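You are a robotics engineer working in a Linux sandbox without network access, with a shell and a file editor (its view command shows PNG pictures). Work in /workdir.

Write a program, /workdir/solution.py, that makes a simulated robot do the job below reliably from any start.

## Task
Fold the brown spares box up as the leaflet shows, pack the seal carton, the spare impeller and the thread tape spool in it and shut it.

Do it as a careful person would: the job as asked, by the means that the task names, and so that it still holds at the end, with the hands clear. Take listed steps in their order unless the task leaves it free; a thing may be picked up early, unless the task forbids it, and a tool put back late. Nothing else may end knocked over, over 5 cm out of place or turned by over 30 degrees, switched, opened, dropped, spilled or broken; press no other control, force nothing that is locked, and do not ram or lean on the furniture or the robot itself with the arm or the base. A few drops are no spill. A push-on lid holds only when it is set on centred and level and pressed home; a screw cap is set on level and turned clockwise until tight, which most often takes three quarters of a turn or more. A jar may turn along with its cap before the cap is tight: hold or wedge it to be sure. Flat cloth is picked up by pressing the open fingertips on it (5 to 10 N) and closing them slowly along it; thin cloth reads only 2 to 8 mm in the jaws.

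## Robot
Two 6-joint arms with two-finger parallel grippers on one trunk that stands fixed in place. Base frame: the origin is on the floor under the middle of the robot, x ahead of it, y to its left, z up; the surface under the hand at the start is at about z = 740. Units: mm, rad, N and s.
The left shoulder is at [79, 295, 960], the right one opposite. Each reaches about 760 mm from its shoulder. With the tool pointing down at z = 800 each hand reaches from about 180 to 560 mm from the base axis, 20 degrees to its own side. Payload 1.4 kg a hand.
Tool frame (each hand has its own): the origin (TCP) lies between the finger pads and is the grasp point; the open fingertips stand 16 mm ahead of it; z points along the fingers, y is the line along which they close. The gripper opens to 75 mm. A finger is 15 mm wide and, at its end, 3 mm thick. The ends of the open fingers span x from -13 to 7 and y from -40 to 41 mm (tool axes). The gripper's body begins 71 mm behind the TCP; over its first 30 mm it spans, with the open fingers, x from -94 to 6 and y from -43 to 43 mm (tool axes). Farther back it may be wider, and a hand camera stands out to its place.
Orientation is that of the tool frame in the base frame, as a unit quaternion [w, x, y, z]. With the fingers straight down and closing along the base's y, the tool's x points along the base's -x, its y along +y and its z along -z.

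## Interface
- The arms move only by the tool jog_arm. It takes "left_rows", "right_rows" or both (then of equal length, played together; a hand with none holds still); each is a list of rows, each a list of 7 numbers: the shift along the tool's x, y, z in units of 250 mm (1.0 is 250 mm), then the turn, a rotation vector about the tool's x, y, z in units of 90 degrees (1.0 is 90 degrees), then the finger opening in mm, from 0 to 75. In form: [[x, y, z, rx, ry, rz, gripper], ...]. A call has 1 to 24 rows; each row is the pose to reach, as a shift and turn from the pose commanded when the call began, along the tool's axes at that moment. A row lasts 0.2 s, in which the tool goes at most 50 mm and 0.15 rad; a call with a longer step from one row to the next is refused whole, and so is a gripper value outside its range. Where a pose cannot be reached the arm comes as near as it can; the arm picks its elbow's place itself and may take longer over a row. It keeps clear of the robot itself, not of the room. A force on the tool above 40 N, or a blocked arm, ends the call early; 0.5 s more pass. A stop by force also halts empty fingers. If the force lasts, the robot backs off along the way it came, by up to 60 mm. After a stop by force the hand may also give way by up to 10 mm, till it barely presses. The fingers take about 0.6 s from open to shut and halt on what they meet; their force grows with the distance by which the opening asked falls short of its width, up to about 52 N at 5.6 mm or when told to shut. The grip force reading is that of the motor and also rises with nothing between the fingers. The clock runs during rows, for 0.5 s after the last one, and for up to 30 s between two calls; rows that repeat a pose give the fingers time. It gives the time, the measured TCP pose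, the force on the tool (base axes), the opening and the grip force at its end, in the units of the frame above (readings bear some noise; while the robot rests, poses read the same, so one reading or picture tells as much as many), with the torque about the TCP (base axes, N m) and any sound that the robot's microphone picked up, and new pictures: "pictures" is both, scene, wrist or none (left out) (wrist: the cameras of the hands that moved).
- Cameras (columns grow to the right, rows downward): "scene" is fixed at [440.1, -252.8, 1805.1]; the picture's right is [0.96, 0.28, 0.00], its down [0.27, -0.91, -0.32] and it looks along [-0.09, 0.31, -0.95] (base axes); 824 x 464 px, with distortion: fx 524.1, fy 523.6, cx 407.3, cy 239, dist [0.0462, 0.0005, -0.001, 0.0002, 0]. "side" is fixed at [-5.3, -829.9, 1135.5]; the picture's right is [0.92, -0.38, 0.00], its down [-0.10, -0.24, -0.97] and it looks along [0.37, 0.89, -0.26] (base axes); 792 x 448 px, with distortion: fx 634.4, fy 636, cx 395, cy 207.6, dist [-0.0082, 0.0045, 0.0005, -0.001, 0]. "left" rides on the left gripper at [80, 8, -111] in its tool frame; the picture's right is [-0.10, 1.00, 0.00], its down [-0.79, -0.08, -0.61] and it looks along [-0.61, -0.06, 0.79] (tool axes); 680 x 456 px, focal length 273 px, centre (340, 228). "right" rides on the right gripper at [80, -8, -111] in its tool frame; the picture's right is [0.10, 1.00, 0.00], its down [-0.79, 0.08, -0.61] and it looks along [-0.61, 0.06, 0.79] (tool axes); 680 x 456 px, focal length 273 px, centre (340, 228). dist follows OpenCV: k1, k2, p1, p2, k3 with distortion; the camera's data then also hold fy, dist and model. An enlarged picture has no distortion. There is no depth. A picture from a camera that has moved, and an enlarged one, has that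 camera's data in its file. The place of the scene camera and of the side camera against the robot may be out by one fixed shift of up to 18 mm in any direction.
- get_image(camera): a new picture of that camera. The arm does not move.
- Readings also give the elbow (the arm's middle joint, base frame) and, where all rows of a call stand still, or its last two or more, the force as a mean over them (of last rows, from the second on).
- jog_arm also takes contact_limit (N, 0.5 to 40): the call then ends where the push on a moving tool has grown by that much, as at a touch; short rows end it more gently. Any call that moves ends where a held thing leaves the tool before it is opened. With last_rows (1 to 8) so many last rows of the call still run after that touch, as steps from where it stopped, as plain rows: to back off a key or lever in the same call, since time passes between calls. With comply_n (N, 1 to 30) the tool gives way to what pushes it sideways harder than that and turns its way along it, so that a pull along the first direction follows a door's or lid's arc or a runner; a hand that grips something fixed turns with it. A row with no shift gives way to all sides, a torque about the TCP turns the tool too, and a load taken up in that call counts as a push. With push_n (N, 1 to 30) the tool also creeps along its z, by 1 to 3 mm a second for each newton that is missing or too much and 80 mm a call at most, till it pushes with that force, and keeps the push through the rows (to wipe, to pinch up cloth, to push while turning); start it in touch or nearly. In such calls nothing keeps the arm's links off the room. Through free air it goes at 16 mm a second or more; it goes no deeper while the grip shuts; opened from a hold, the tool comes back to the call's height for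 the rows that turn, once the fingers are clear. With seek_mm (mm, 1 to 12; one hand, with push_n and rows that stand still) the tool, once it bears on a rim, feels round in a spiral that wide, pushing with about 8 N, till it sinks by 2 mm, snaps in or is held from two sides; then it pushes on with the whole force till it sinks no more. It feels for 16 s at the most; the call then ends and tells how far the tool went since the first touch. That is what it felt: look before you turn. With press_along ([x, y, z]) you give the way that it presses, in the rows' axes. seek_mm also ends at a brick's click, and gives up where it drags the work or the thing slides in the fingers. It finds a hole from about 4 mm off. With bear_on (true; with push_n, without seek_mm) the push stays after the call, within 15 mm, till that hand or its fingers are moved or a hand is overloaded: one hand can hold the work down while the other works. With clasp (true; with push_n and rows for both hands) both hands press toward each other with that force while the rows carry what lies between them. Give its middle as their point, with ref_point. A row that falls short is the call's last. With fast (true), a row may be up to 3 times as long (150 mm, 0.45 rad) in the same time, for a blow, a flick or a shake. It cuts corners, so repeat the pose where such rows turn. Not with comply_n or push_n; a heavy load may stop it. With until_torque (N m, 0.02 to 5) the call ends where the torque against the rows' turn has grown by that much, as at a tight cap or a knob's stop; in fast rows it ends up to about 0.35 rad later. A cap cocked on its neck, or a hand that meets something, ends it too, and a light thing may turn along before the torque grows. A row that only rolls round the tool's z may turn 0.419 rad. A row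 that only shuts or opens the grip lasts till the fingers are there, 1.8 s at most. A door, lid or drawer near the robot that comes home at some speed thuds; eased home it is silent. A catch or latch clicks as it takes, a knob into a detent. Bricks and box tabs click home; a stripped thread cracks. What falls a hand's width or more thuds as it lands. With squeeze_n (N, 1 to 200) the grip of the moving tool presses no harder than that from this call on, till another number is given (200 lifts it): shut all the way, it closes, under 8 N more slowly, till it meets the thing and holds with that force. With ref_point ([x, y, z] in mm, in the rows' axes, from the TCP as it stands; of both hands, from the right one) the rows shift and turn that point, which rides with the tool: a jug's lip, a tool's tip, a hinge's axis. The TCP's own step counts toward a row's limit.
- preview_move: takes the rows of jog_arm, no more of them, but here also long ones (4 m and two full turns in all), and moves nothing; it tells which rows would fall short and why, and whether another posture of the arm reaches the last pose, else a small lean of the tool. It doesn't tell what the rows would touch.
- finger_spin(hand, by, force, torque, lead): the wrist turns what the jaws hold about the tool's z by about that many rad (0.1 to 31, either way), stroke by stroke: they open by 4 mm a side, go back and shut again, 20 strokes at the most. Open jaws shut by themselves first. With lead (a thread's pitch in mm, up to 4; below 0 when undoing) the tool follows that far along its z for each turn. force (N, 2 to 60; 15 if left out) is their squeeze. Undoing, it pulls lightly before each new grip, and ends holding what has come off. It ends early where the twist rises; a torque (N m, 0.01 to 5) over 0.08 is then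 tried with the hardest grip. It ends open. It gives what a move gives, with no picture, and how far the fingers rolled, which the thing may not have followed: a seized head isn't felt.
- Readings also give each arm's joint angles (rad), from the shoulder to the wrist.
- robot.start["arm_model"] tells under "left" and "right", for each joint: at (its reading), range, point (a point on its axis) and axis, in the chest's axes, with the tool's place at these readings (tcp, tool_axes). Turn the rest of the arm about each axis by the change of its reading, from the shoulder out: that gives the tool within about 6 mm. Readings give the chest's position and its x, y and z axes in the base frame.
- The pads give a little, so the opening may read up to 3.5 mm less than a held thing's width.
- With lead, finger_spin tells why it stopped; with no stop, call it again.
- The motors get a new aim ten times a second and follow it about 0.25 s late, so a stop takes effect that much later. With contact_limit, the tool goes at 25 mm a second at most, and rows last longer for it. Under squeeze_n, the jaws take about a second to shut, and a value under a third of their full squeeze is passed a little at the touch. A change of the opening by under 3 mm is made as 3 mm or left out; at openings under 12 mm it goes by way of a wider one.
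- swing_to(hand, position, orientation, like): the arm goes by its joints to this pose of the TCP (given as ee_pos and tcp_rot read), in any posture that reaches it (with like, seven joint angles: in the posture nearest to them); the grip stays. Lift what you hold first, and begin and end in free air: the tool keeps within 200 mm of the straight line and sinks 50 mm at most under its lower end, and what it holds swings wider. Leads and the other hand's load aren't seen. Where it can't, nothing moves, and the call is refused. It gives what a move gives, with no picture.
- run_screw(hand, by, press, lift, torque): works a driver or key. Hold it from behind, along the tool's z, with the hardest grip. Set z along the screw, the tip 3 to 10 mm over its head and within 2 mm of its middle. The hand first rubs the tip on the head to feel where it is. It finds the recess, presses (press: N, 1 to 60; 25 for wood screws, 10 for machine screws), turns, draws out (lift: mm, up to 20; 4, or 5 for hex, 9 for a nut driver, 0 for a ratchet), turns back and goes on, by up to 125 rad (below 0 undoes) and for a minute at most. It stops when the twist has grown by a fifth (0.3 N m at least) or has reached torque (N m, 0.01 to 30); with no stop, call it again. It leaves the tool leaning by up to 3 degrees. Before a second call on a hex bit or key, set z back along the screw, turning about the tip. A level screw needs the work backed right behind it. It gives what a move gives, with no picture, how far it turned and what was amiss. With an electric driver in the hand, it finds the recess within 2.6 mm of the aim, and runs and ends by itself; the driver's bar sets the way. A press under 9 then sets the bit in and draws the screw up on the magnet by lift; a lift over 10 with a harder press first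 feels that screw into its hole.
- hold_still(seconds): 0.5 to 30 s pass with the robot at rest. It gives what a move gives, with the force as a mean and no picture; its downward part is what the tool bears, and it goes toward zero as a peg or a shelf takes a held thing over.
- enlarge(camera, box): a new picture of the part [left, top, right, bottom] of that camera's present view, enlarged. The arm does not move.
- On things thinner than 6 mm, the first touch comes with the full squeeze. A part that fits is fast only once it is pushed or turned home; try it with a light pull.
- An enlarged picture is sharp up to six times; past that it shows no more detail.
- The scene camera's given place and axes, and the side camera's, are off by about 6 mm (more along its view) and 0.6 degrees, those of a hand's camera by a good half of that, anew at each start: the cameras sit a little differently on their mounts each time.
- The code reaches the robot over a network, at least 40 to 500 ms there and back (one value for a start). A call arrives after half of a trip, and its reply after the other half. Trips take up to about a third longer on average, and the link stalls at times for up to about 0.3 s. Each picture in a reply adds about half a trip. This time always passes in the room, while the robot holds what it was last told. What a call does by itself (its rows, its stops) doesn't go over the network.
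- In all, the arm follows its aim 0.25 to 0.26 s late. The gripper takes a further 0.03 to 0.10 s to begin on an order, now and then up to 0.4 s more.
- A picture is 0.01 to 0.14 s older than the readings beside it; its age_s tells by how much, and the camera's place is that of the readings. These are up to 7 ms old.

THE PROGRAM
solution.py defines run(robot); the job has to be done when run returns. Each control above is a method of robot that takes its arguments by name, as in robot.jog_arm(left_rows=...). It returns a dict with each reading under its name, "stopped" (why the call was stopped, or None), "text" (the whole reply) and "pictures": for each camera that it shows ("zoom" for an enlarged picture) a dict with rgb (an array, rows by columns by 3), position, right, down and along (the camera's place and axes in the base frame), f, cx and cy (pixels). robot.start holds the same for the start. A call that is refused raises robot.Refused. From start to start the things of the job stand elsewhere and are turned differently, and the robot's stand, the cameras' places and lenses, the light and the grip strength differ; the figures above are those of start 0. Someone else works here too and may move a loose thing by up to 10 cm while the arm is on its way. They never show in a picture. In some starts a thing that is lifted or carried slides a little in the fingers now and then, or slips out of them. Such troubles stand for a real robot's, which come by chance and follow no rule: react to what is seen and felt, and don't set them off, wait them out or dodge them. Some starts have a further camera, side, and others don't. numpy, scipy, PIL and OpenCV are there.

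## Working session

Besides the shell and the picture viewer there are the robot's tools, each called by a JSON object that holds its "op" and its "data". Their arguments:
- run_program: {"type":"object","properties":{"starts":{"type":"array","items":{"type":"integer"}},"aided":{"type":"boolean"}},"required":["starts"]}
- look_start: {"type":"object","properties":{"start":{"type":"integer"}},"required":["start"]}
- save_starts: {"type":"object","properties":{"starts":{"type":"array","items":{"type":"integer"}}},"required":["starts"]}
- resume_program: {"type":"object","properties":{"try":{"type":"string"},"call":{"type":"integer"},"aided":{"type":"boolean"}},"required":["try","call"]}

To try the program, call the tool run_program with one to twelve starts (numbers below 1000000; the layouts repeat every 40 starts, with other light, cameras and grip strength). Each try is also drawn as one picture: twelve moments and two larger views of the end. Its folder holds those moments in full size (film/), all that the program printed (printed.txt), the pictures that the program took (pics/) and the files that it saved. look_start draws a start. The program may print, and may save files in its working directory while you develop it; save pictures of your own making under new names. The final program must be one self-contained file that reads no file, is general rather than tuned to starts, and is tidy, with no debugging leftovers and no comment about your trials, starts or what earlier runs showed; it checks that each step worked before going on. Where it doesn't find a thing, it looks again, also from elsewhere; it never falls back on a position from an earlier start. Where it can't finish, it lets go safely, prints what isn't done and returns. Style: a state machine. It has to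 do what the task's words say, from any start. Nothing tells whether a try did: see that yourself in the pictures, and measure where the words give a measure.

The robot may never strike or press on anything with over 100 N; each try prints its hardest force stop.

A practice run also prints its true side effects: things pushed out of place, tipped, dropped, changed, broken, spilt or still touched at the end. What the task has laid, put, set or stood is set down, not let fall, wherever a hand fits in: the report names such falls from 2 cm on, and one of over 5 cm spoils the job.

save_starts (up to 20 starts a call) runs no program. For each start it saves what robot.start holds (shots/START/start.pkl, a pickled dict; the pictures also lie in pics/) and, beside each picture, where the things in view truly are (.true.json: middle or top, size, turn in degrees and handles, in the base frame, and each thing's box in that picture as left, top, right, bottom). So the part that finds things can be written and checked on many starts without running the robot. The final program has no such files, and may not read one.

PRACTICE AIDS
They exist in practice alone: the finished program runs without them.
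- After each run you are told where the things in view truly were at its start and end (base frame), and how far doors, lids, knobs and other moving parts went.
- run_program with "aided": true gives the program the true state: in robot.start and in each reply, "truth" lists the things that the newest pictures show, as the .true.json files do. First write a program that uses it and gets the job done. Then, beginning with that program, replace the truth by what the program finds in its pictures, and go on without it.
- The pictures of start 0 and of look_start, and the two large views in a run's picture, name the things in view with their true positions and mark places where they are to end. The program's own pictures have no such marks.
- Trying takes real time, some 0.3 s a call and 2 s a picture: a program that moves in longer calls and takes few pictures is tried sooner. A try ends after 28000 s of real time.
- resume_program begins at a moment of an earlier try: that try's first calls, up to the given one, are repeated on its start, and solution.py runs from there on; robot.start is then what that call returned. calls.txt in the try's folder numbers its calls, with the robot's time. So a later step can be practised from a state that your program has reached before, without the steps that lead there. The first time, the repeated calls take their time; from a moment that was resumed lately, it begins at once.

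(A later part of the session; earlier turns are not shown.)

```bash
cd /workdir && sed -n 58,112p runs/113_start290/log.txt | cut -c1-250; echo ------; sed -n 66,104p runs/113_start266/log.txt | cut -c1-250
```

```text
  # 321 stopped in row 3 (right hand): the held thing left the tool; the commanded pose is now the measured one
 rise {'RF': 89.5, 'B': 1.7, 'F': 88.8, 'I': 11.7, 'LF': 89.5} [408, 20] 8.0 tilt 2 744.0 [  0.  -57.6 101.7] F[-0.2 -2.9  0.7] g2.0/51.8 hold 12.0
 risen {} [408, 20] 8.0 tilt 2 743.0 [ -0.3 -57.8 101.1] F[-1.4 -4.4  0.4] g2.0/52.2 hold 12.5
 seen {'F': '48+-0.9', 'I': '18+-1.7'} {'B': -0.1, 'F': 48.6, 'T': -0.2, 'I': 18.1, 'LF': 88.0} [408, 20] 8.0
 deep 0 -1.59 [-1.9  0.2 -2.2] {'RF': 88.3, 'T': 7.0, 'I': 4.4} [408, 20] 8.0 [  -1.9 -103.5   42.2] F[-0.6 -1.1  0.7] g2.4/51.7 hold 10.6
 deep -1.13 2.32 [-0.9 -3.4  0.4] {'T': -0.1, 'I': 11.9} [408, 20] 8.0 [  -0.9 -107.1   44.8] F[0.6 0.  0.8] g2.4/52.0 hold 12.0
  settle [ 0.3 -2.3  0.1] -> [0.5 2.3 1.1] 6 calls; trim [ 1.5 -6.9 -3.1 -2.  -0.7  0. ]
 deep 0.08 -0.13 [2.3 2.7 2. ] {'F': 52.5, 'T': 0.9, 'I': 5.9} [408, 20] 8.0 [   2.3 -101.    46.4] F[-1.7 -0.2  0. ] g2.4/51.8 hold 11.5
 top {'F': 31.0, 'T': 81.5, 'I': 9.6} [408, 20] 8.0 [   2.6 -113.6   31. ] F[ 0.3 -0.8  6.5] g2.4/51.7 hold 11.9
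 again {'RF': 89.6, 'F': 89.7, 'T': 28.7, 'I': 2.5, 'LF': 89.9} [408, 20] 8.0 [  2.1 -65.7  57. ] F[-0.6 -4.   1.4] g2.0/52.2 hold 11.4
 seen {'F': '50+-1.1', 'T': '48+-3.6', 'I': '11+-3.2'} {'F': 51.1, 'T': 46.4, 'I': 11.0, 'LF': 88.0} [408, 20] 8.0
  settle [-0.2  0.5  2.4] -> [-0.5  0.4 -1.6] 1 calls; trim [ 0.   5.3  2.2 -7.1  0.   0. ]
 up 1.0 [-0.4  0.3 -1.6] {'RF': 91.6, 'B': 2.0, 'F': 90.5, 'LF': 92.2} [408, 20] 8.0 tilt 2 744.0 [ -0.4 -39.   71.6] F[-1.  -4.   0.8] g75.1/0.0 hold 12.0
 roll [ 1.2 -5.9 39.7] {'RF': 87.8, 'B': -2.6, 'F': 72.9, 'T': 22.3, 'I': 94.4, 'lid': 1.8, 'L': 87.5, 'LF': 87.8} [408, 21] 8.0 tilt 1 742.0 [  1.2 -56.9  49.7] F[-2.  -0.8 22.1] g53.0/49.9 hold 9.5
 clamp {'F': 71.4} [408, 21] 8.0 tilt 1 743.0 [  1.3 -59.4  49.6] F[-3.   0.3 16.7] g53.0/51.1 hold 11.5
  # 392 stopped in row 6 (right hand): the force on the tool passed its limit at 40 N (the readings are from after the stop); the commanded pose is now the measured one
While rolling the front wall over the ears: a move was stopped: stopped in row 6 (right hand): the force on the tool passed its limit at 40 N (the readings are from after the stop); the commanded pose is now the measured one.
== RECOVER call 392 t=955 box (402,21,7)
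  (look047 left 0.89)
  (look048 right 0.82)
== FRONT_WALL call 409 t=1002 box (395,31,7)
plan right ('F', 1, 10, 0) ('hold', 150, 210, -15)
 up 1.0 [0.1 1.4 3.1] {'B': 2.4, 'F': 90.4, 'T': 35.7, 'I': 55.6, 'lid': 0.0, 'LF': 90.2} [403, 30] 8.0 tilt 2 744.0 [  0.1 -37.9  76.2] F[-1.7 -4.7  0.6] g75.1/0.1 hold 11.3
 roll [-1.9 -1.1 -3.6] {'R': 88.6, 'B': -0.0, 'F': 88.0, 'T': 65.6, 'I': 84.7} [403, 31] 8.0 [ -1.9 -52.1   6.4] F[-0.3  1.1  2. ] g35.7/0.6 hold 11.3
 clamp {'B': 1.0, 'F': 89.8, 'T': 69.6, 'I': 108.2} [403, 31] 8.0 tilt 1 743.0 [ -1.7 -63.6   6.5] F[ 0.3  0.8 -1.2] g11.2/4.1 hold 11.9
 drag 12 -32.0 {'B': -0.0, 'T': 75.0, 'I': 105.3, 'L': 88.6} [403, 31] 8.0 [  0.9 -60.9   9.5] F[ 0.8  0.9 17.4] g9.2/9.3 hold 11.7
 drag 18 -32.0 {'T': 76.2, 'I': 104.1} [403, 31] 8.0 [  2.7 -61.6  22.4] F[ 1.   0.6 22.5] g8.8/20.2 hold 11.1
 seen {'F': '87+-1.1', 'T': '80+-7.6', 'I': '98+-8.0'} {} [403, 31] 8.0
 clamp {} [403, 31] 8.0 [ -0.5 -63.8   8.3] F[0.4 0.6 0.5] g11.6/0.0 hold 10.6
 drag 12 -32.0 {'T': 79.4, 'I': 101.0} [403, 31] 8.0 [  2.4 -61.9  10.8] F[ 1.9  1.8 18.6] g9.2/9.4 hold 10.8
 drag 18 -32.0 {'T': 76.8, 'I': 103.6} [403, 31] 8.0 [  1.7 -61.9  21.8] F[ 1.2 -0.2 22.7] g8.8/31.4 hold 11.6
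 seen {'F': '87+-1.0', 'T': '81+-7.6', 'I': '98+-8.0'} {} [403, 31] 8.0
== FRONT_WALL call 488 t=1150 box (396,32,8)
plan right ('F', 1, 10, 0) ('hold', 150, 210, -15)
 clamp {} [403, 31] 8.0 [ -1.4 -63.    8.1] F[-0.7 -1.3  0.1] g11.9/0.0 hold 10.9
 drag 12 -32.0 {'T': 78.7, 'I': 101.7} [403, 30] 8.0 [  0.1 -61.7   9.9] F[ 1.8  1.3 18.2] g9.2/7.6 hold 10.7
 drag 18 -32.0 {'T': 76.6, 'I': 103.7} [403, 30] 8.0 [  0.9 -61.5  22.3] F[ 0.6 -0.8 24. ] g8.8/33.9 hold 11.1
 seen {'F': '87+-1.0', 'T': '81+-7.6', 'I': '98+-8.0'} {} [403, 30] 8.0
== FRONT_WALL call 530 t=1234 box (397,31,7)
plan right ('F', 1, 10, 0) ('hold', 150, 210, -15)
 clamp {} [403, 30] 8.0 [ -2.2 -63.9   8.4] F[-0.1 -0.9  1.1] g11.6/0.0 hold 10.0
 drag 12 -32.0 {'T': 79.8, 'I': 100.6} [403, 30] 8.0 [  0.4 -62.3  10.1] F[ 0.6  0.1 17.1] g9.2/9.7 hold 9.5
 drag 18 -32.0 {'T': 76.8, 'I': 103.6} [403, 30] 8.0 [  0.1 -61.5  19.2] F[ 0.6  1.4 21.9] g8.8/32.1 hold 10.8
 seen {'F': '87+-1.0', 'T': '80+-7.7', 'I': '98+-8.0'} {'T': 75.8} [403, 30] 8.0
== FRONT_WALL call 572 t=1317 box (397,30,7)
plan right ('F', 1, 10, 0) ('hold', 150, 210, -15)
 clamp {} [403, 30] 8.0 [ -3.5 -64.6   7.7] F[-0.4 -0.   0.3] g11.2/0.1 hold 11.5
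 drag 12 -32.0 {'T': 79.5, 'I': 100.9} [403, 30] 8.0 [  0.9 -62.4  14.6] F[ 1.8  0.9 18.3] g9.2/13.3 hold 10.8
  # 599 heard: click, click
 seen {'F': '88+-0.7', 'T': '81+-1.1', 'I': '98+-1.1'} {'T': 78.4} [403, 30] 8.0
== FRONT_WALL call 604 t=1384 box (396,29,7)
== BACK_WALL call 604 t=1384 box (396,29,7)
slide right ('L', -1, 0) [480. -20.] 37.42
 seen {} {} [486, -21] 37.0
plan right ('wall', 0, -1, 44) None
------
plan right ('RF', -1, 0) ('hold', 150, 180, 0)
 turned {'RF': 147.4} [434, 59] -20.0 [ 63.2 -23.   37.4] F[-1.2 -1.  -0.5] g2.2/60.1 hold 11.5
 seen {'RF': '88+-3.0', 'R': '89+-0.9'} {'RF': 87.7} [434, 59] -20.0
== FRONT_EARS call 396 t=845 box (425,59,-21)
== FRONT_WALL call 396 t=845 box (425,59,-21)
slide left ('L', 1, 0) [440.  40.] 9.1
 seen {} {'L': 85.9} [450, 40] 9.0
slide left ('L', 1, 0) [420.  20.] 18.58
 seen {} {} [432, 21] 19.0
plan right ('F', 1, 10, 0) ('hold', 150, 90, 36)
  # 433 stopped in row 2 (right hand): the held thing left the tool; the commanded pose is now the measured one
 rise {'LF': 89.1, 'F': 86.2, 'B': 1.3, 'I': 15.5, 'RF': 89.2} [429, 23] 19.0 tilt 1 743.0 [  0.1 -59.4  92.6] F[-3.6 -4.7  1. ] g2.0/60.3 hold 10.2
 risen {} [429, 24] 19.0 tilt 1 743.0 [ -0.1 -59.4  92.2] F[-2.3 -2.7  0.8] g2.0/59.8 hold 10.3
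 seen {'F': '46+-0.9', 'I': '20+-1.7'} {'LF': 88.0, 'F': 46.1, 'B': -0.1, 'T': 0.3, 'I': 20.9} [428, 23] 19.0
 deep 0 -0.05 [ 1.4 -0.8 -0.3] {'T': 1.5, 'I': 10.2, 'RF': 88.0} [428, 23] 19.0 [   1.4 -105.9   42.8] F[ 1.6 -1.2  2.3] g2.2/60.0 hold 10.9
 top {'F': 12.8, 'T': 96.8, 'I': 13.4} [428, 23] 19.0 [   0.4 -118.4   17.3] F[-0.1 -0.3  3.6] g2.5/59.6 hold 11.3
 again {'F': 82.2, 'T': 36.8, 'I': 3.9} [428, 23] 19.0 [  1.4 -69.   57.5] F[-0.6 -4.   2.7] g2.2/59.9 hold 11.1
 seen {'F': '45+-1.1', 'T': '50+-3.6', 'I': '14+-3.2'} {'F': 43.8, 'T': 52.7, 'I': 12.8} [428, 23] 19.0
  settle [1.3 1.1 1.5] -> [-0.1 -0.4 -1.6] 1 calls; trim [-0.6  0.   6.3  0.   0.   0. ]
 up 1.0 [-3.2 -1.  -3. ] {'F': 82.9, 'B': 3.0, 'RF': 88.9} [428, 23] 19.0 tilt 3 745.0 [ -3.2 -40.3  70.2] F[-0.4 -2.1 -0.1] g75.0/0.0 hold 10.3
  # 474 stopped in row 3 (left hand): the force on the tool passed its limit at 40 N (the readings are from after the stop); the commanded pose is now the measured one
While rolling the front wall over the ears: a move was stopped: stopped in row 3 (left hand): the force on the tool passed its limit at 40 N (the readings are from after the stop); the commanded pose is now the measured one.
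== RECOVER call 474 t=994 box (417,21,18)
== FRONT_WALL call 489 t=1032 box (408,46,17)
slide right ('L', -1, 0) [420.  20.] 27.28
 seen {} {'F': 44.6, 'B': -0.0, 'T': 56.7, 'I': 18.5, 'RF': 87.7} [432, 24] 28.0
plan right ('F', 1, 10, 0) ('hold', 150, 210, -15)
 up 1.0 [-3.1  3.   1. ] {'LF': 92.1, 'F': 90.1, 'B': 3.2} [431, 24] 28.0 tilt 3 745.0 [ -3.1 -36.3  74.1] F[ 1.6 -3.7 -0.1] g75.0/0.0 hold 10.6
 roll [-2.9  1.2  7.2] {'L': 90.1, 'LF': 90.0, 'B': -0.0, 'T': 97.4, 'I': 48.7, 'R': 90.0} [432, 24] 28.0 [ -2.9 -49.8  17.2] F[-0.8  0.3  4.1] g35.0/1.5 hold 10.8
  # 523 stopped in row 12 (right hand): the held thing left the tool; the commanded pose is now the measured one
 clamp {'T': 69.5, 'I': 108.8} [432, 25] 28.0 [ -1.  -62.5  15.1] F[ 1.   0.9 -1.1] g12.6/0.1 hold 12.0
  # 534 heard: click, click
 drag 12 -32.0 {'L': 88.7, 'B': -1.2, 'T': 80.2, 'I': 100.2, 'RB': 87.3} [432, 24] 28.0 [  2.8 -61.3  25.7] F[ 1.1  1.1 20.1] g9.0/27.2 hold 11.3
 seen {'F': '88+-0.7', 'T': '81+-1.1', 'I': '98+-1.1'} {'I': 99.0} [432, 24] 28.0
== FRONT_WALL call 542 t=1122 box (422,24,27)
== BACK_WALL call 542 t=1122 box (422,24,27)
slide right ('L', 1, 0) [480.   0.] 37.27
 seen {} {'R': 88.9} [491, -2] 38.0
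plan right ('wall', 0, -1, 44) None
```

```bash
cd /workdir && sed -n 1050,1582p job.py
```

```text
        rig.move(hand, outer_tip(x - 1, w, step=3))
        rig.settle(hand)
        rig.move(hand, dict(grip=4, rows=4), dict(), squeeze_n=10)
        rig.move(hand, self.leg(way.polar(radius - 1, 90 + tilt), step=4), dict(grip=0), dict(rows=2), squeeze_n=200)
        return radius

    def swing(self, hand, way):
        """Takes a lifted panel by its faces and bends it so far that it stays nearly upright."""
        rig, radius = self.rig, self.scoop(hand, way)
        top = way.top if way.width - radius > 10 else 75       # a shallow hold only serves to raise the edge further
        angle, held = 90 + way.SCOOP, self.has_card(hand)
        if held:
            rig.move(hand, *[self.leg(way.polar(radius, a), force=-np.interp(a, [100, 130], [3, 6]) * Z)
                             for a in between(angle, top, 4)])
            rig.dwell(12 if top > 120 else 5)
            self.note(' held', way.width - radius, hand=hand, truth=True)
            angle = max(springs_back_to(top), angle)
            rig.move(hand, *[self.leg(way.polar(radius, a), force=0 * Z) for a in between(top, angle, 4)])
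        rig.move(hand, dict(grip=24, rows=4), self.leg(way.polar(way.width + 15, angle)), self.leg(way.viewing(), grip=75))
        if held and top == way.FULL:      # the ears have rubbed on the walls beside them
            self.belief.expect(4, **{way.name + ear: -11 for ear in 'FB'})
        self.measure(hand, 6, [{way.name: a} for a in (0, 20, 40, 62)], **{way.name: springs_back_to(top) if held else 20})
        return held and top == way.top and (top == way.FULL or self.belief.angles()[way.name] > springs_back_to(top) - 8)

    def lift_edge(self, hand, way):
        for _ in range(6):
            if way.width * sin(self.belief.angles()[way.name]) > 12.5:
                return
            self.pinch(hand, way)
        raise Trouble(f'the edge of panel {way.name} does not come up')

    def stand(self, names):
        """Stands up whichever of these sides is handiest; the first one may only be raised enough to turn the box by."""
        angles, tops = self.belief.angles(), [Swing.FULL] + [Swing.PART] * (not self.planner.standing_sides())
        hand, way, _ = self.prepare([(Swing if angles[name] > 17 else Stand)(name, side, lean, top) for name in names
                                     for side in (1, -1) for lean in (-12, 0, 12, 25, 35) for top in tops])
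        for _ in range(3):
            self.lift_edge(hand, way)
            if self.swing(hand, way):
                return
            if self.belief.angles()[way.name] < 20:     # the finger has pushed at the edge instead of getting under it
                self.pinch(hand, way)

    def lift_inner_wall(self):
        hand, way, _ = self.prepare([Pinch('I', side, lean) for side in (1, -1) for lean in (-12, 0, 12, 25, 35)])
        self.lift_edge(hand, way)

    def turn_an_ear(self, names):
        angles = self.belief.angles()
        spots = [150, 205] + ([-85, -150] if angles['I'] < 5 else [100])
        hand, way, hold = self.prepare([EarTurn(name, angles, flip, lean) for name in names for flip in (1, -1)
                                        for lean in (-12, 0, 12)], holds(*spots))
        self.rig.park(hand)
        self.hold(other(hand), hold)
        self.turn_ear(hand, way)
        self.let_go(other(hand), hold)

    def turn_ear(self, hand, way):
        rig, side = self.rig, way.name[0]
        self.approach(hand, way.first(40), 62)
        way.angles = self.belief.angles()
        start, rest = way.start(), springs_back_to(way.TOP)
        rig.move(hand, self.leg(way.first(), step=10), dict(grip=0, rows=7))
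        rig.move(hand, self.leg(way.at(start), rows=2), *[self.leg(way.at(a)) for a in between(start, way.TOP, 5)])
        self.rig.dwell(12)
        self.note(' turned', hand=hand, truth=True)
        blocked = np.linalg.norm(self.miss(hand, way.at(way.TOP))) > 6
        rig.move(hand, *[self.leg(way.at(a)) for a in between(way.TOP, rest, 5)])
        rig.move(hand, dict(grip=24, rows=4), self.leg(way.at(rest, 40)), dict(grip=75, rows=2))
        self.measure(hand, 3, **{way.name: rest - 15 * blocked, side: way.SIDE})
        if blocked:
            self.planner.note_failure()

    def raise_wall(self, hand, way):
        rig, radius, inward = self.rig, self.scoop(hand, way.inner), self.belief.box()[0] @ Y
        if not self.has_card(hand):
            raise Trouble('the inner wall is not between the fingers')
        rig.move(hand, *[self.leg(way.by_inner_wall(*k[:2], radius), force=k[2] * inward - k[3] * Z) for k in filled_in(way.RISE, 5)])
        self.note(' rise', hand=hand, truth=True)
        self.insist(hand, way.by_inner_wall(*way.RISE[-1, :2], radius), Y)
        rig.dwell(7)
        self.note(' risen', hand=hand, truth=True)
        rig.move(hand, dict(force=0 * Z, rows=3), *[self.leg(way.by_inner_wall(wall, 20, radius)) for wall in between(85, way.RAISED, 6)])
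        rig.move(hand, dict(grip=30, rows=4), self.leg(way.by_inner_wall(way.RAISED, 20, 72), step=12),
                 self.leg(way.deep(way.RAISED, way.FLAT, 80), grip=75, rows=3))
        self.belief.expect(1.5, T=2)
        self.measure(hand, 5, F=way.RAISED, I=26)

    def break_top(self, hand, way):
        """With the jaws nearly in line with the wall, their depth does not hang on how the creases stand."""
        rig, wall, Rb = self.rig, np.clip(self.belief.angles()['F'], 45, 58), self.belief.box()[0]
        self.approach(hand, way.deep(wall, way.FLAT, 80), 75)
        pose, deeper = way.deep(wall, way.FLAT), 0
        for count in range(4):      # the closing jaws may ride up on the bent inner wall
            rig.move(hand, dict(grip=30 if count else 75, rows=3), self.leg(way.deep(wall, way.FLAT, -deeper), step=10))
            rig.settle(hand)
            rig.move(hand, dict(grip=4, rows=8), dict(rows=2), dict(grip=0), dict(rows=2))
            short = -self.miss(hand, pose) @ pose[1][:, 2]
            self.note(' deep', deeper, short, self.miss(hand, pose), hand=hand, truth=True)
            if -1 < short < 1.5:
                break
            deeper = np.clip(deeper + .6 * (short - .3), -3, 4)

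        def legs(*path):
            return [self.leg(way.deep(w, t), force=outward * Rb @ (sin(w) * way.out - cos(w) * Z) - down * Z)
                    for w, t, outward, down in filled_in(path, 10)]

        broken, steep = (way.LOW, way.TOP, 6, 0), (*way.AGAIN, -3, 3)
        rig.move(hand, *legs((wall, way.FLAT, 2, 0), ((wall + way.LOW) / 2, 55, 6, 0), broken))
        if np.linalg.norm(self.miss(hand, way.deep(way.LOW, way.TOP))) > 25:
            raise Trouble('the top of the front wall does not bend')
        rig.dwell(10)
        self.note(' top', hand=hand, truth=True)
        rig.move(hand, *legs(broken, (60, 60, -3, 1.5), steep))     # a push on a wall that leans far out would tip the box
        self.insist(hand, way.deep(*way.AGAIN), Y)
        rig.dwell(9)
        self.note(' again', hand=hand, truth=True)
        rig.move(hand, *legs(steep, (way.RAISED, 55, 0, 0)), dict(grip=36, rows=4), self.leg(way.deep(way.RAISED, 60, 80)),
                 dict(grip=75, rows=2))
        self.measure(hand, 5, F=way.RAISED, T=52, I=15)

    def tuck(self, hand, way):
        """Rolls the inner wall over and squeezes it against the front wall until its tabs click into their slots."""
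        rig, self.rig.clicks = self.rig, 0
        self.approach(hand, way.behind(self.belief.angles()['F'], 10, 60), 75)
        wall, inward = self.belief.angles()['F'], self.belief.box()[0] @ Y
        rig.move(hand, self.leg(way.behind(wall, 10), step=10))
        rig.settle(hand, 2)
        rig.move(hand, self.leg(way.behind(wall), step=4), *[
            self.leg(way.behind(a), force=min(1 + (a - wall) / 10, way.TUCK[0, 3]) * inward) for a in between(wall, 90, 5)])
        stiff = 1 + self.insist(hand, way.behind(90), Y) / way.TUCK[0, 3]
        self.note(' up', stiff, self.miss(hand, way.behind(90)), hand=hand, truth=True)
        for stage in zip(way.TUCK, way.TUCK[1:]):
            rig.move(hand, *[self.leg(way.astride(*k[:3]), grip=k[2], force=stiff * (k[3] * inward - k[4] * Z)) for k in filled_in(stage, 6)])
        self.note(' roll', self.miss(hand, way.astride(*way.TUCK[-1, :3])), hand=hand, truth=True)
        self.clamp(hand, way)

    def clamp(self, hand, way):
        """Squeezes the inner wall over its slots. A light hold, pressed down, then slips and drags the tabs in."""
        rig = self.rig
        rig.move(hand, self.leg(way.astride(9, 0, 12), grip=12, force=0 * Z, rows=10), dict(rows=2))
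        self.note(' clamp', hand=hand, truth=True)
        for squeeze in (12, 18):
            if rig.clicks:
                break
            rig.move(hand, dict(grip=15, rows=3), self.leg(way.astride(16, 0, 12), rows=3), squeeze_n=200)
            rig.move(hand, dict(grip=0, rows=7), squeeze_n=squeeze)
            for push in (16, 22, 26, 29, 32):
                if not rig.clicks:
                    rig.move(hand, dict(force=-push * Z), dict(rows=4))
            self.note(' drag', squeeze, rig.arms[hand].force[2], hand=hand, truth=True)
            rig.move(hand, dict(force=0 * Z))
        rig.move(hand, self.leg(way.pose(-3.5, 12, 0), grip=40 if rig.clicks else 75, rows=5), self.leg(way.pose(-3.5, 80, 0), step=10),
                 dict(grip=75, rows=2), squeeze_n=200)
        self.measure(hand, 1 if rig.clicks else 8, way.outcomes[-5:], **way.LOCKED)

    def roll(self):
        hand, way, hold = self.prepare([Roll(side, lean) for side in (1, -1) for lean in (0, 10)], holds(100, 150))
        self.rig.park(hand)
        self.hold(other(hand), hold)
        if self.belief.angles()['T'] < 35 and self.belief.angles()['F'] < 12:
            self.raise_wall(hand, way)
        if self.belief.angles()['T'] < 35 and self.belief.angles()['F'] > 12:
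            self.break_top(hand, way)
        if self.belief.angles()['T'] > 35 and self.belief.angles()['F'] < 75:
            self.tuck(hand, way)
        if self.belief.angles()['F'] > 75 and not self.rig.clicks:
            self.approach(hand, way.pose(-3.5, 80, 0), 75)
            self.rig.move(hand, self.leg(way.pose(-3.5, 9, 0), grip=36, step=10))
            self.clamp(hand, way)
        self.let_go(other(hand), hold)

    def grasp_wall(self, hand, way, press=5):
        self.approach(hand, way.pose(45), way.GAP)
        self.rig.move(hand, self.leg(way.pose(), step=10), dict(grip=0, rows=5))
        self.has_wall(hand)
        self.rig.move(hand, self.leg(way.pose(), force=-press * Z))
        self.belief.box_nudged(4, 2)

    def has_wall(self, hand):
        if not 6 < self.rig.arms[hand].gap < 14:
            raise Trouble('the front wall is not between the fingers')

    def release_wall(self, hand, way):
        self.rig.move(hand, dict(force=0 * Z), dict(grip=26, rows=4), self.leg(way.pose(32), step=12))

    def raise_back_wall(self):
        """The wall springs half way back when the box is set down again."""
        rig = self.rig
        hand, way, _ = self.prepare(wall_grasps(Tip, self.belief.angles()['base']))

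        def tip_to(angle):
            rig.move(hand, *[self.leg(way.at(a), force=-np.interp(a, [45, way.TOP], [.5, 4]) * Z) for a in between(way.start, angle, 4)])
            way.start = angle
            self.note(' tipped', angle, self.miss(hand, way.pose()), hand=hand, truth=True)
            self.has_wall(hand)

        self.grasp_wall(hand, way, .5)
        tip_to(way.TOP)
        rig.dwell(12)
        self.has_wall(hand)
        tip_to(0)
        self.release_wall(hand, way)
        rig.move(hand, self.leg(way.pose(60), grip=75))
        self.belief.expect(.1, base=0)
        self.belief.expect(3, lid=0)
        self.measure(hand, 6, [{'B': 0}, {'B': 20}], B=way.REST)

    def fold_one(self, names):
        """A wing would turn the box, so the other hand holds it; the flap only presses it on the bench."""
        rig, angles = self.rig, self.belief.angles()
        hand, way, hold = self.prepare([Fold(name, angles, flip, lean) for name in names for flip in (1, -1)
                                        for lean in (0, 16, 32, 46)], () if 'flap' in names else wall_grasps())
        if hold:
            rig.park(hand)
            self.grasp_wall(other(hand), hold)
        self.approach(hand, way.at(way.start(), 60), 75)
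        way.angles = self.belief.angles()
        start, rest = way.start(), springs_back_to(way.top)
        self.note(' before', way.angles['B'], way.angles['lid'], way.angles[way.name], hand=hand, truth=True)
        rig.move(hand, self.leg(way.at(start), step=10))
        rig.settle(hand, 2)
        self.note(' astride', hand=hand, truth=True)
        rig.move(hand, dict(grip=4, rows=10), dict(rows=2), dict(grip=0), dict(rows=2))
        self.note(' closed', self.miss(hand, way.at(start)), hand=hand, truth=True)
        if not self.has_card(hand):
            raise Trouble(f'panel {way.name} is not between the fingers')
        rig.move(hand, *[self.leg(way.at(a)) for a in between(start, way.top, 4)])
        rig.dwell(12)
        self.note(' held', self.miss(hand, way.at(way.top)), hand=hand, truth=True)
        short = not self.has_card(hand) or np.linalg.norm(self.miss(hand, way.at(way.top))) > 10
        rig.move(hand, *[self.leg(way.at(a)) for a in between(way.top, rest, 4)])
        rig.move(hand, dict(grip=30, rows=4), self.leg(way.at(rest, 35), step=10), self.leg(way.at(rest, 60), grip=75))
        if hold:
            self.release_wall(other(hand), hold)
        self.belief.expect(3, B=way.angles['B'], lid=way.angles['lid'])
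        self.measure(hand, 4, way.outcomes[:4], **{way.name: rest - 25 * short})

    def push_lid(self, hand, way, path):
        """Gives how far the fingertips end from where they should, in the box frame."""
        Rb = self.belief.box()[0]
        for a, b in zip(path, path[1:]):
            steps = np.linspace(a, b, int(np.abs(np.subtract(b, a) / [5, 5, 5, 7]).max()) + 2)[1:]
            self.rig.move(hand, *[self.leg(way.at(*k), grip=k[3], force=Rb @ way.push(*k), point=way.rear * k[3] / 2 * Y) for k in steps])
            self.note(' lid', b, self.miss(hand, way.at(*b)), hand=hand, truth=True)
        return self.miss(hand, way.at(*path[-1]))

    def push_lid_upright(self):
        """One hand holds the front wall while the other pushes the back wall and the lid up against the ears."""
        rig, angles = self.rig, self.belief.angles()
        ways = [Shut(angles, side, lean, u) for side in (1, -1) for u in (-25, 0, 25) for lean in (-12, 0, 12, 25)]
        hand, way, hold = self.prepare(ways, wall_grasps())
        rig.park(hand)
        self.grasp_wall(other(hand), hold)
        self.approach(hand, way.at(*way.start, 70), 75)
        angles = self.belief.angles()
        start = np.array([angles['B'], angles['lid'], -35, 75])
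        rig.move(hand, self.leg(way.at(*start - [3, 0, 0, 0]), step=10))
        if self.push_lid(hand, way, [start, *way.RAISE])[1] > 6:
            raise Trouble('something keeps the lid from coming upright')
        rig.dwell(5)
        return hand, way, hold

    def lower(self, hand, way):
        """Lowers a part into the box in stages, and takes it out again if the hand comes to rest on a wall."""
        self.rig.move(hand, self.leg(way.pose(way.ABOVE - 6)))
        for up in (45, 28, 5):
            self.rig.move(hand, self.leg(way.pose(up), step=6), dict())
            if up > 5 and self.miss(hand, way.pose(up))[2] < 14:
                self.rig.settle(hand, 1.5)
            if self.miss(hand, way.pose(up))[2] > (8 if up > 5 else 20):
                self.rig.move(hand, self.leg(way.pose(way.ABOVE), step=8))
                raise Trouble('something keeps the hand from coming down into the box')
            self.note('  lower', up, self.miss(hand, way.pose(up)))

    def make_handy(self, part):
        """Brings a part to where a hand can take it in a way that also fits into the box."""
        carrier = self.carrier
        if carrier.move_aside(part):
            return
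        around = cKDTree(shell([-100, -100, 0], [100, 100, 200], 20) + [*part.place[:2], BENCH])
        if carrier.failed:
            carrier.failed = []
        elif self.planner.distance_from(around, self.belief.x[None, Belief.BOX])[0] > 14:
            carrier.pull(part)
        else:       # the box is in the way
            ways = handles('LR', self.belief.angles())
            for way in ways:
                way.reserved = dict.fromkeys(HANDS, around)
            self.prepare(ways)

    def pack(self, part):
        scout, carrier = self.scout, self.carrier
        needed = {lean: carrier.room_needed(part, lean) for lean in Put.LEANS}
        ways = [Put(part, direction, lean, needed[lean], scout.packed_beside(part)) for lean in needed if needed[lean]
                for direction in part.directions()]
        ways = [way for way in ways if way.fits]
        if not ways:
            return self.make_handy(part)
        hand, way, _ = self.prepare(ways)
        place = part.place
        take = next(iter(carrier.takes(hand, part, place, [way.take.lean], carrier.trees(hand, part))), None)
        if take is None:
            return None
        carrier.pick(hand, part, take)
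        try:
            self.approach(hand, way.pose(way.ABOVE), 0)
            carrier.still_holds(hand, part)
            self.lower(hand, way)
        except Trouble:
            carrier.still_holds(hand, part)
            carrier.set_down(hand, part, take, place)
            raise
        self.leave(hand, way, part)

    def reseat(self, part):
        self.reseated[part] += 1
        ways = [Reseat(part, direction, lean, self.scout.packed_beside(part)) for lean in Put.LEANS for direction in part.directions()]
        hand, way, _ = self.prepare([way for way in ways if way.fits])
        self.approach(hand, way.pose(way.ABOVE), way.gap)
        self.lower(hand, way)
        self.rig.move(hand, dict(grip=0, rows=7), self.leg(way.pose(8), step=3), self.leg(way.pose(8, way.final), step=3),
                      squeeze_n=Rig.PART_SQUEEZE)
        self.leave(hand, way, part)

    def leave(self, hand, way, part):
        """Edges a part to its place in the box, lets go and looks whether it is there."""
        rig, scout = self.rig, self.scout
        rig.move(hand, self.leg(way.pose(4, way.final), step=3))
        if self.miss(hand, way.pose(4, way.final))[2] < 3:      # or else the part stands on the floor already
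            rig.settle(hand, 2)
        rig.move(hand, self.leg(way.pose(way.LOWEST, way.final), step=3))
        self.note(' put', part.name, way.final, hand=hand, truth=True)
        self.carrier.release(hand, way.gap, way.ABOVE)
        self.belief.box_nudged(2, 1)
        rig.move(hand, dict(grip=75, rows=2))
        R, t = self.belief.box()
        scout.put_down(part, (R @ way.lands + t) * [1, 1, 0] + self.belief.x[Belief.BOX][2] * Z, way.lands)
        if part not in scout.spot_parts(rig.glance(hand)):
            scout.put_down(part, None)
        self.note(' packed', part.name, part.spot, truth=True)

    def shut(self):
        rig = self.rig
        hand, way, hold = self.push_lid_upright()
        path = way.CLOSE.copy()
        too_high = self.push_lid(hand, way, path[:4])[2]        # then the jaws lie nearer to the crease and have to shut further
        path[4:7, 3] = np.clip(path[3, 3] - 1.3 * too_high - 2 * self.planner.failures(hand, way), 22, path[3, 3])
        ahead = self.push_lid(hand, way, path[3:5])[1]
        self.release_wall(other(hand), hold)
        rig.park(other(hand))
        if self.push_lid(hand, way, path[4:6])[1] > ahead + 7:
            self.tight = ['L', 'R']
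            self.push_lid(hand, way, path[5:1:-1])
            raise Trouble('a wing does not go in')
        if self.push_lid(hand, way, path[5:7])[2] > 6:
            self.push_lid(hand, way, path[6:3:-1])
            raise Trouble('the flap does not go in')
        self.push_lid(hand, way, path[6:9])
        self.press_lid(hand, way)

    def press_lid(self, hand, way):
        """Holds the lid down for a while, so that its creases take a set."""
        rig, down = self.rig, way.CLOSE[-1]
        self.push_lid(hand, way, way.CLOSE[-2:])
        rig.move(hand, self.leg(way.at(*down), force=-8 * Z))
        rig.dwell(15)
        self.note(' pressed', hand=hand, truth=True)
        self.lid_went_down = self.miss(hand, way.at(*down))[2] < 6
        rig.move(hand, dict(force=0 * Z, rows=3), self.leg(way.at(*down, 12), step=2), self.leg(way.at(*down, 70), grip=75, step=6))
        if not self.lid_went_down:
            raise Trouble('something keeps the lid from going down')
        self.measure(hand, 3, way.outcomes[-3:-1], **way.SHUT)

    def shut_fully(self):
        hand, way, _ = self.prepare([PressShut(self.belief.angles(), side, lean, 0) for side in (1, -1) for lean in (-12, 0, 12, 25)])
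        self.approach(hand, way.at(*way.CLOSE[-2], 50), 75)
        self.press_lid(hand, way)


# ---------------------------------------------------------------- the state machine

class State(Enum):
    SURVEY = 'finding the blank and the parts'
    SIDES = 'standing the sides up'
    BACK_EARS = 'turning the back ears in'
    FRONT_EARS = 'turning the front ears in'
    FRONT_WALL = 'rolling the front wall over the ears'
    BACK_WALL = 'raising the back wall'
    WINGS = 'folding the wings and the flap'
    PACK = 'packing the parts'
    SHUT = 'shutting the lid'
    RECOVER = 'letting go and looking anew'
    DONE = 'done'


class Job:
    """Each state checks whether its step is done and passes on, or else has a go at it and stays."""

    GOES = 20       # in any one state

    def __init__(self, robot):
        self.rig = Rig(robot)
        self.belief, self.scout = self.rig.belief, Scout(self.rig)
        self.folder = Folder(self.rig, self.scout)
        self.state = self.interrupted = State.SURVEY
        self.goes = Counter()

    @property
    def troubles(self):
        """What a step may raise; a picture that makes no sense may also upset the reckoning."""
        return Trouble, self.rig.robot.Refused, ArithmeticError, LookupError, ValueError, cv2.error

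    def run(self):
        while self.state is not State.DONE:
            self.goes[self.state] += 1
            if self.goes[self.state] > self.GOES * (2 if self.state is State.RECOVER else 1):
                return self.give_up()
            try:
                self.state = getattr(self, self.state.name.lower())()
            except self.troubles as trouble:
                print(f'While {self.state.value}: {trouble}.')
                if self.state is not State.RECOVER:
                    self.interrupted = self.state
                    self.folder.planner.note_failure()
                self.state = State.RECOVER
        print('The box is folded, packed and shut.')

    def short_of(self, **angles):
        return [name for name, angle in angles.items() if self.belief.angles()[name] < angle]

    def survey(self):
        self.scout.survey()
        return State.SIDES

    def sides(self):
        names = self.short_of(L=83, R=83)
        if not names:
            return State.BACK_EARS
        self.folder.stand(names)
        return State.SIDES

    def back_ears(self):
        names = self.short_of(LB=76, RB=76)
        if not names:
            return State.FRONT_EARS
        self.folder.turn_an_ear(names)
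        return State.BACK_EARS

    def front_ears(self):
        names = self.short_of(LF=76, RF=76)
        if not names:
            return State.FRONT_WALL
        if len(names) == 2 and self.short_of(I=13):     # later the ears would be in the hand's way
            self.folder.lift_inner_wall()
        else:
            self.folder.turn_an_ear(names)
        return State.FRONT_EARS

    def front_wall(self):
        if self.rig.clicks and not self.short_of(F=82):
            self.belief.expect(.5, **Roll.LOCKED, L=89.7, R=89.7, LF=89.6, RF=89.6)
            return State.BACK_WALL
        self.folder.roll()
        return State.FRONT_WALL

    def back_wall(self):
        if self.short_of(base=12):
            self.belief.expect(.1, base=0)
            if not self.short_of(B=28):
                return State.WINGS
        self.folder.raise_back_wall()
        return State.BACK_WALL

    def wings(self):
        names = self.short_of(LW=82, RW=82) or self.short_of(flap=62)
        if not names:
            return State.PACK
        self.folder.fold_one(names)
        return State.WINGS

    def pack(self):
        for part in self.scout.parts:
            self.scout.locate(part)
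            if part.spot is None:
                self.folder.pack(part)
                return State.PACK
        self.scout.count_packed()
        if any(part.spot is None for part in self.scout.parts):
            return State.PACK
        for part in self.scout.parts:
            if part.in_the_way() and self.folder.reseated[part] < 3:
                self.folder.reseat(part)
                return State.PACK
        return State.SHUT

    def shut(self):
        if self.folder.tight:
            self.folder.ease_out(self.folder.tight.pop())
            return State.SHUT
        if self.short_of(B=78, lid=74):
            self.folder.shut()
            return State.SHUT
        if self.short_of(B=83, lid=88) or not self.folder.lid_went_down:
            self.folder.shut_fully()
            return State.SHUT
        for hand in HANDS:
            self.rig.park(hand)
        return State.DONE

    def let_go(self):
        last = self.rig.last_moved
        for hand in (last, other(last)):
            self.rig.back_off(hand)
        for hand in (last, other(last)):
            self.rig.park(hand)

    def recover(self):
        self.let_go()
        if self.interrupted is not State.SURVEY:
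            self.scout.look_round(self.folder.outcomes)
        return self.interrupted

    def give_up(self):
        with suppress(*self.troubles):
            self.let_go()
        steps = list(State)[:-2]
        first = steps.index(self.interrupted if self.state is State.RECOVER else self.state)
        print('Not done:', '; '.join(state.value for state in steps[first:]))


def run(robot):
    Job(robot).run()
```

```bash
cd /workdir && sed -n 1,60p dev.py | cut -c1-200; sed -n 372,394p runs/113_start290/calls.txt | cut -c1-220; sed -n 466,478p runs/113_start266/calls.txt | cut -c1-220; ls runs/113_start266/pics | tr '\n' ' ' | cut -c1-1500
```

```text
from core import *
import pickle,glob
np.set_printoptions(precision=1,suppress=True,linewidth=200)
SH={'left side':'L','right side':'R','front wall':'F','wall top':'T','inner wall':'I','back wall':'B','lid':'lid','lid flap':'flap','left front ear':'LF','right front ear':'RF','left back ear':'LB','r
def things(r):
    t=r['truth']; t=t['things'] if isinstance(t,dict) else t
    return {x['name']:x for x in t}
class Dev:
    """truth helpers"""
    def __init__(s,rig,aided=True): s.rig=rig; s.ang={}; s.said={}; s.n=0; s.th={}; s.cams={}; s.aided=aided
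    def upd(s):
        for cam in('scene','side'):
            try: r=s.rig.robot.get_image(camera=cam)
            except Exception: continue
            s.cams[cam]=r['pictures'][cam]; d=things(r); s.th.update(d)
            for n,x in d.items():
                if 'now' in x and n[17:] in SH: s.ang[SH[n[17:]]]=round(x['now'],1)
    def loc(s,p): Rb,tb=s.rig.belief.box(); return Rb.T@(p-tb)
    def say(s,t,h=None,pic=None):
        s.upd(); Rb,tb=s.rig.belief.box()
        for n in('seal carton','spare impeller','thread tape spool'):
            if n in s.th and n in t: x=s.th[n]; t+=f" true {x['centre']} yaw {x['yaw']} tilt {x['tilt']} inbox {s.loc(np.array(x['centre']))}"
        ch={k:v for k,v in s.ang.items() if abs(v-s.said.get(k,0))>.9}; s.said.update(ch); b=s.th['brown spares box']; Rb=s.rig.belief.box()[0]
        a=s.rig.arms.get(h); snd=[l for l in s.rig.reply['text'].split('\n') if 'sound' in l or 'heard' in l]
        print(t,ch,[int(x) for x in b['centre'][:2]],b['yaw'],*(['tilt',b['tilt'],b['centre'][2]] if b['tilt'] else []),*([f"{s.loc(s.rig.tip(h)[0])} F{Rb.T@a.felt} g{a.gap}/{a.squeeze}"] if h else []
        if pic: s.pic(*pic)
    def pic(s,at=(0,0,30),half=130,cam='side'):
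        Rb,tb=s.rig.belief.box(); P=s.cams[cam]; d=Rb@np.array(at,float)+tb-P['position']; z=d@P['along']; u=P['cx']+P['f']*(d@P['right'])/z; v=P['cy']+P['f']*(d@P['down'])/z
        w=half*P['f']/z; H,W=P['rgb'].shape[:2]; hh=w*H/W; u=np.clip(u,w,W-w); v=np.clip(v,hh,H-hh)
        r=s.rig.robot.enlarge(camera=cam,box=[int(u-w),int(v-hh),int(u+w),int(v+hh)]); cv2.imwrite(f'e{s.n:02d}_{cam}.png',r['pictures']['zoom']['rgb'][...,::-1]); s.n+=1
    def fit(s,v=None):
        v=v or s.rig.last_view; im=np.clip(v.rgb[...,::-1]*(110/v.rgb.mean())**.7,0,255).astype('u1'); im[v.hidden>0]//=2
        if hasattr(v,'fit'):
            for u,g in zip(*v.fit[1:]): cv2.circle(im,tuple(u.round().astype(int).tolist()),1,(0,255,255) if g else (0,0,255),-1)
        cv2.imwrite(f'e{s.n:02d}_fit.png',im); s.n+=1
    def seed(s):
        b=s.th['brown spares box']; B=s.rig.belief; B.renew(B.BOX,[*b['centre'][:2],rad(b['yaw'])],[2,2,.01]); B.expect(.5,**s.ang)
        for n in('seal carton','spare impeller','thread tape spool'):
            if n in s.th: s.rig.obstacles[n]=shell([-28,-28,-12],[28,28,12])+s.th[n]['centre']
    def leaflet(s,c,yaw): P=shell([-210,-96,-133],[210,96,133],8); P=np.array([(x,-96+192*t,-133+266*t) for x in range(-210,211,14) for t in np.linspace(0,1,24)]); s.rig.obstacles['leaflet']=P@turn(Z,
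    def save(s,name):
        r=s.rig; print('SAVE',name,'call',r.robot.n); rob=r.robot; r.robot=None; lv=r.__dict__.pop('last_view',None); rp=r.reply; r.reply={k:v for k,v in rp.items() if k!='pictures'}
        pickle.dump((r,rob.n,s.ang,s.th,s.said),open(f'/workdir/state/{name}.pkl','wb')); r.robot=rob; r.last_view=lv
class Count:
    def __init__(s,robot,n=0): s.robot=robot; s.n=n; s.start=robot.start; s.Refused=robot.Refused
    def __getattr__(s,k):
        f=getattr(s.robot,k)
        def g(**kw):
            s.n+=1; r=f(**kw)
            odd=[l for l in r.get('text','').split('\n') if l and not l.startswith(('left_','right_','chest','time','left joints','right joints','stops so far'))] if k not in('get_image','enlarge') an
            if odd: print('  #',s.n,' | '.join(odd)[:260])
            return r
        return g
_see=Belief.see_box; _n=[0]
def see_box(self,view,*a,**k):
    before=pickle.dumps(self); f=_see(self,view,*a,**k)
    if DUMP[0] and getattr(view,'dumped',0)==0:
        view.dumped=1; v=object.__new__(View); v.__dict__={k:x for k,x in view.__dict__.items() if k not in('brown','red','light','blue','card','fit')}
        if f<.9: pickle.dump((before,v,f),open(f'look{_n[0]:03d}{"" if f else "X"}.pkl','wb')); print(f'  (look{_n[0]:03d} {view.camera} {f:.2f})')
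        _n[0]+=1
372 920.5 s jog_arm
373 920.8 s get_image
374 923.2 s jog_arm
375 924.5 s jog_arm
376 927.5 s jog_arm
377 927.9 s get_image
378 928.4 s get_image
379 931.2 s jog_arm
380 933.2 s jog_arm
381 935.8 s jog_arm
382 937.9 s jog_arm
383 939.9 s jog_arm
384 940.2 s get_image
385 940.8 s get_image
386 944.2 s jog_arm
387 944.5 s get_image
388 945.0 s get_image
389 947.3 s jog_arm
390 949.5 s jog_arm
391 952.0 s jog_arm
392 954.6 s jog_arm
393 957.8 s jog_arm
394 960.2 s jog_arm
466 982.2 s get_image
467 986.2 s jog_arm
468 986.3 s get_image
469 988.4 s jog_arm
470 989.4 s jog_arm
471 992.7 s jog_arm
472 992.8 s get_image
473 993.0 s get_image
474 994.2 s jog_arm
475 996.5 s jog_arm
476 998.7 s jog_arm
477 1000.5 s jog_arm
478 1002.8 s jog_arm
000_left.json 000_left.png 000_right.json 000_right.png 000_scene.json 000_scene.png 000_side.json 000_side.png 008_scene.json 008_scene.png 009_right.json 009_right.png 012_left.json 012_left.png 018_right.json 018_right.png 022_scene.json 022_scene.png 023_right.json 023_right.png 024_scene.json 024_scene.png 028_left.json 028_left.png 041_scene.json 041_scene.png 042_side.json 042_side.png 046_left.json 046_left.png 047_scene.json 047_scene.png 048_side.json 048_side.png 051_left.json 051_left.png 067_scene.json 067_scene.png 068_side.json 068_side.png 071_left.json 071_left.png 072_scene.json 072_scene.png 073_side.json 073_side.png 075_left.json 075_left.png 099_scene.json 099_scene.png 100_side.json 100_side.png 103_left.json 103_left.png 104_scene.json 104_scene.png 105_side.json 105_side.png 106_scene.json 106_scene.png 109_left.json 109_left.png 114_left.json 114_left.png 115_scene.json 115_scene.png 116_side.json 116_side.png 117_scene.json 117_scene.png 119_left.json 119_left.png 129_scene.json 129_scene.png 130_side.json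 130_side.png 132_left.json 132_left.png 133_scene.json 133_scene.png 134_side.json 134_side.png 136_left.json 136_left.png 150_scene.json 150_scene.png 151_side.json 151_side.png 154_left.json 154_left.png 155_scene.json 155_scene.png 156_side.json 156_side.png 158_left.json 158_left.png 180_left.json 180_left.png 181_scene.json 181_scene.png 182_side.json 182_side.png 185_left.json 185_left.png 205_scene.json 205_scene.png 206_side.json 206_side.
```

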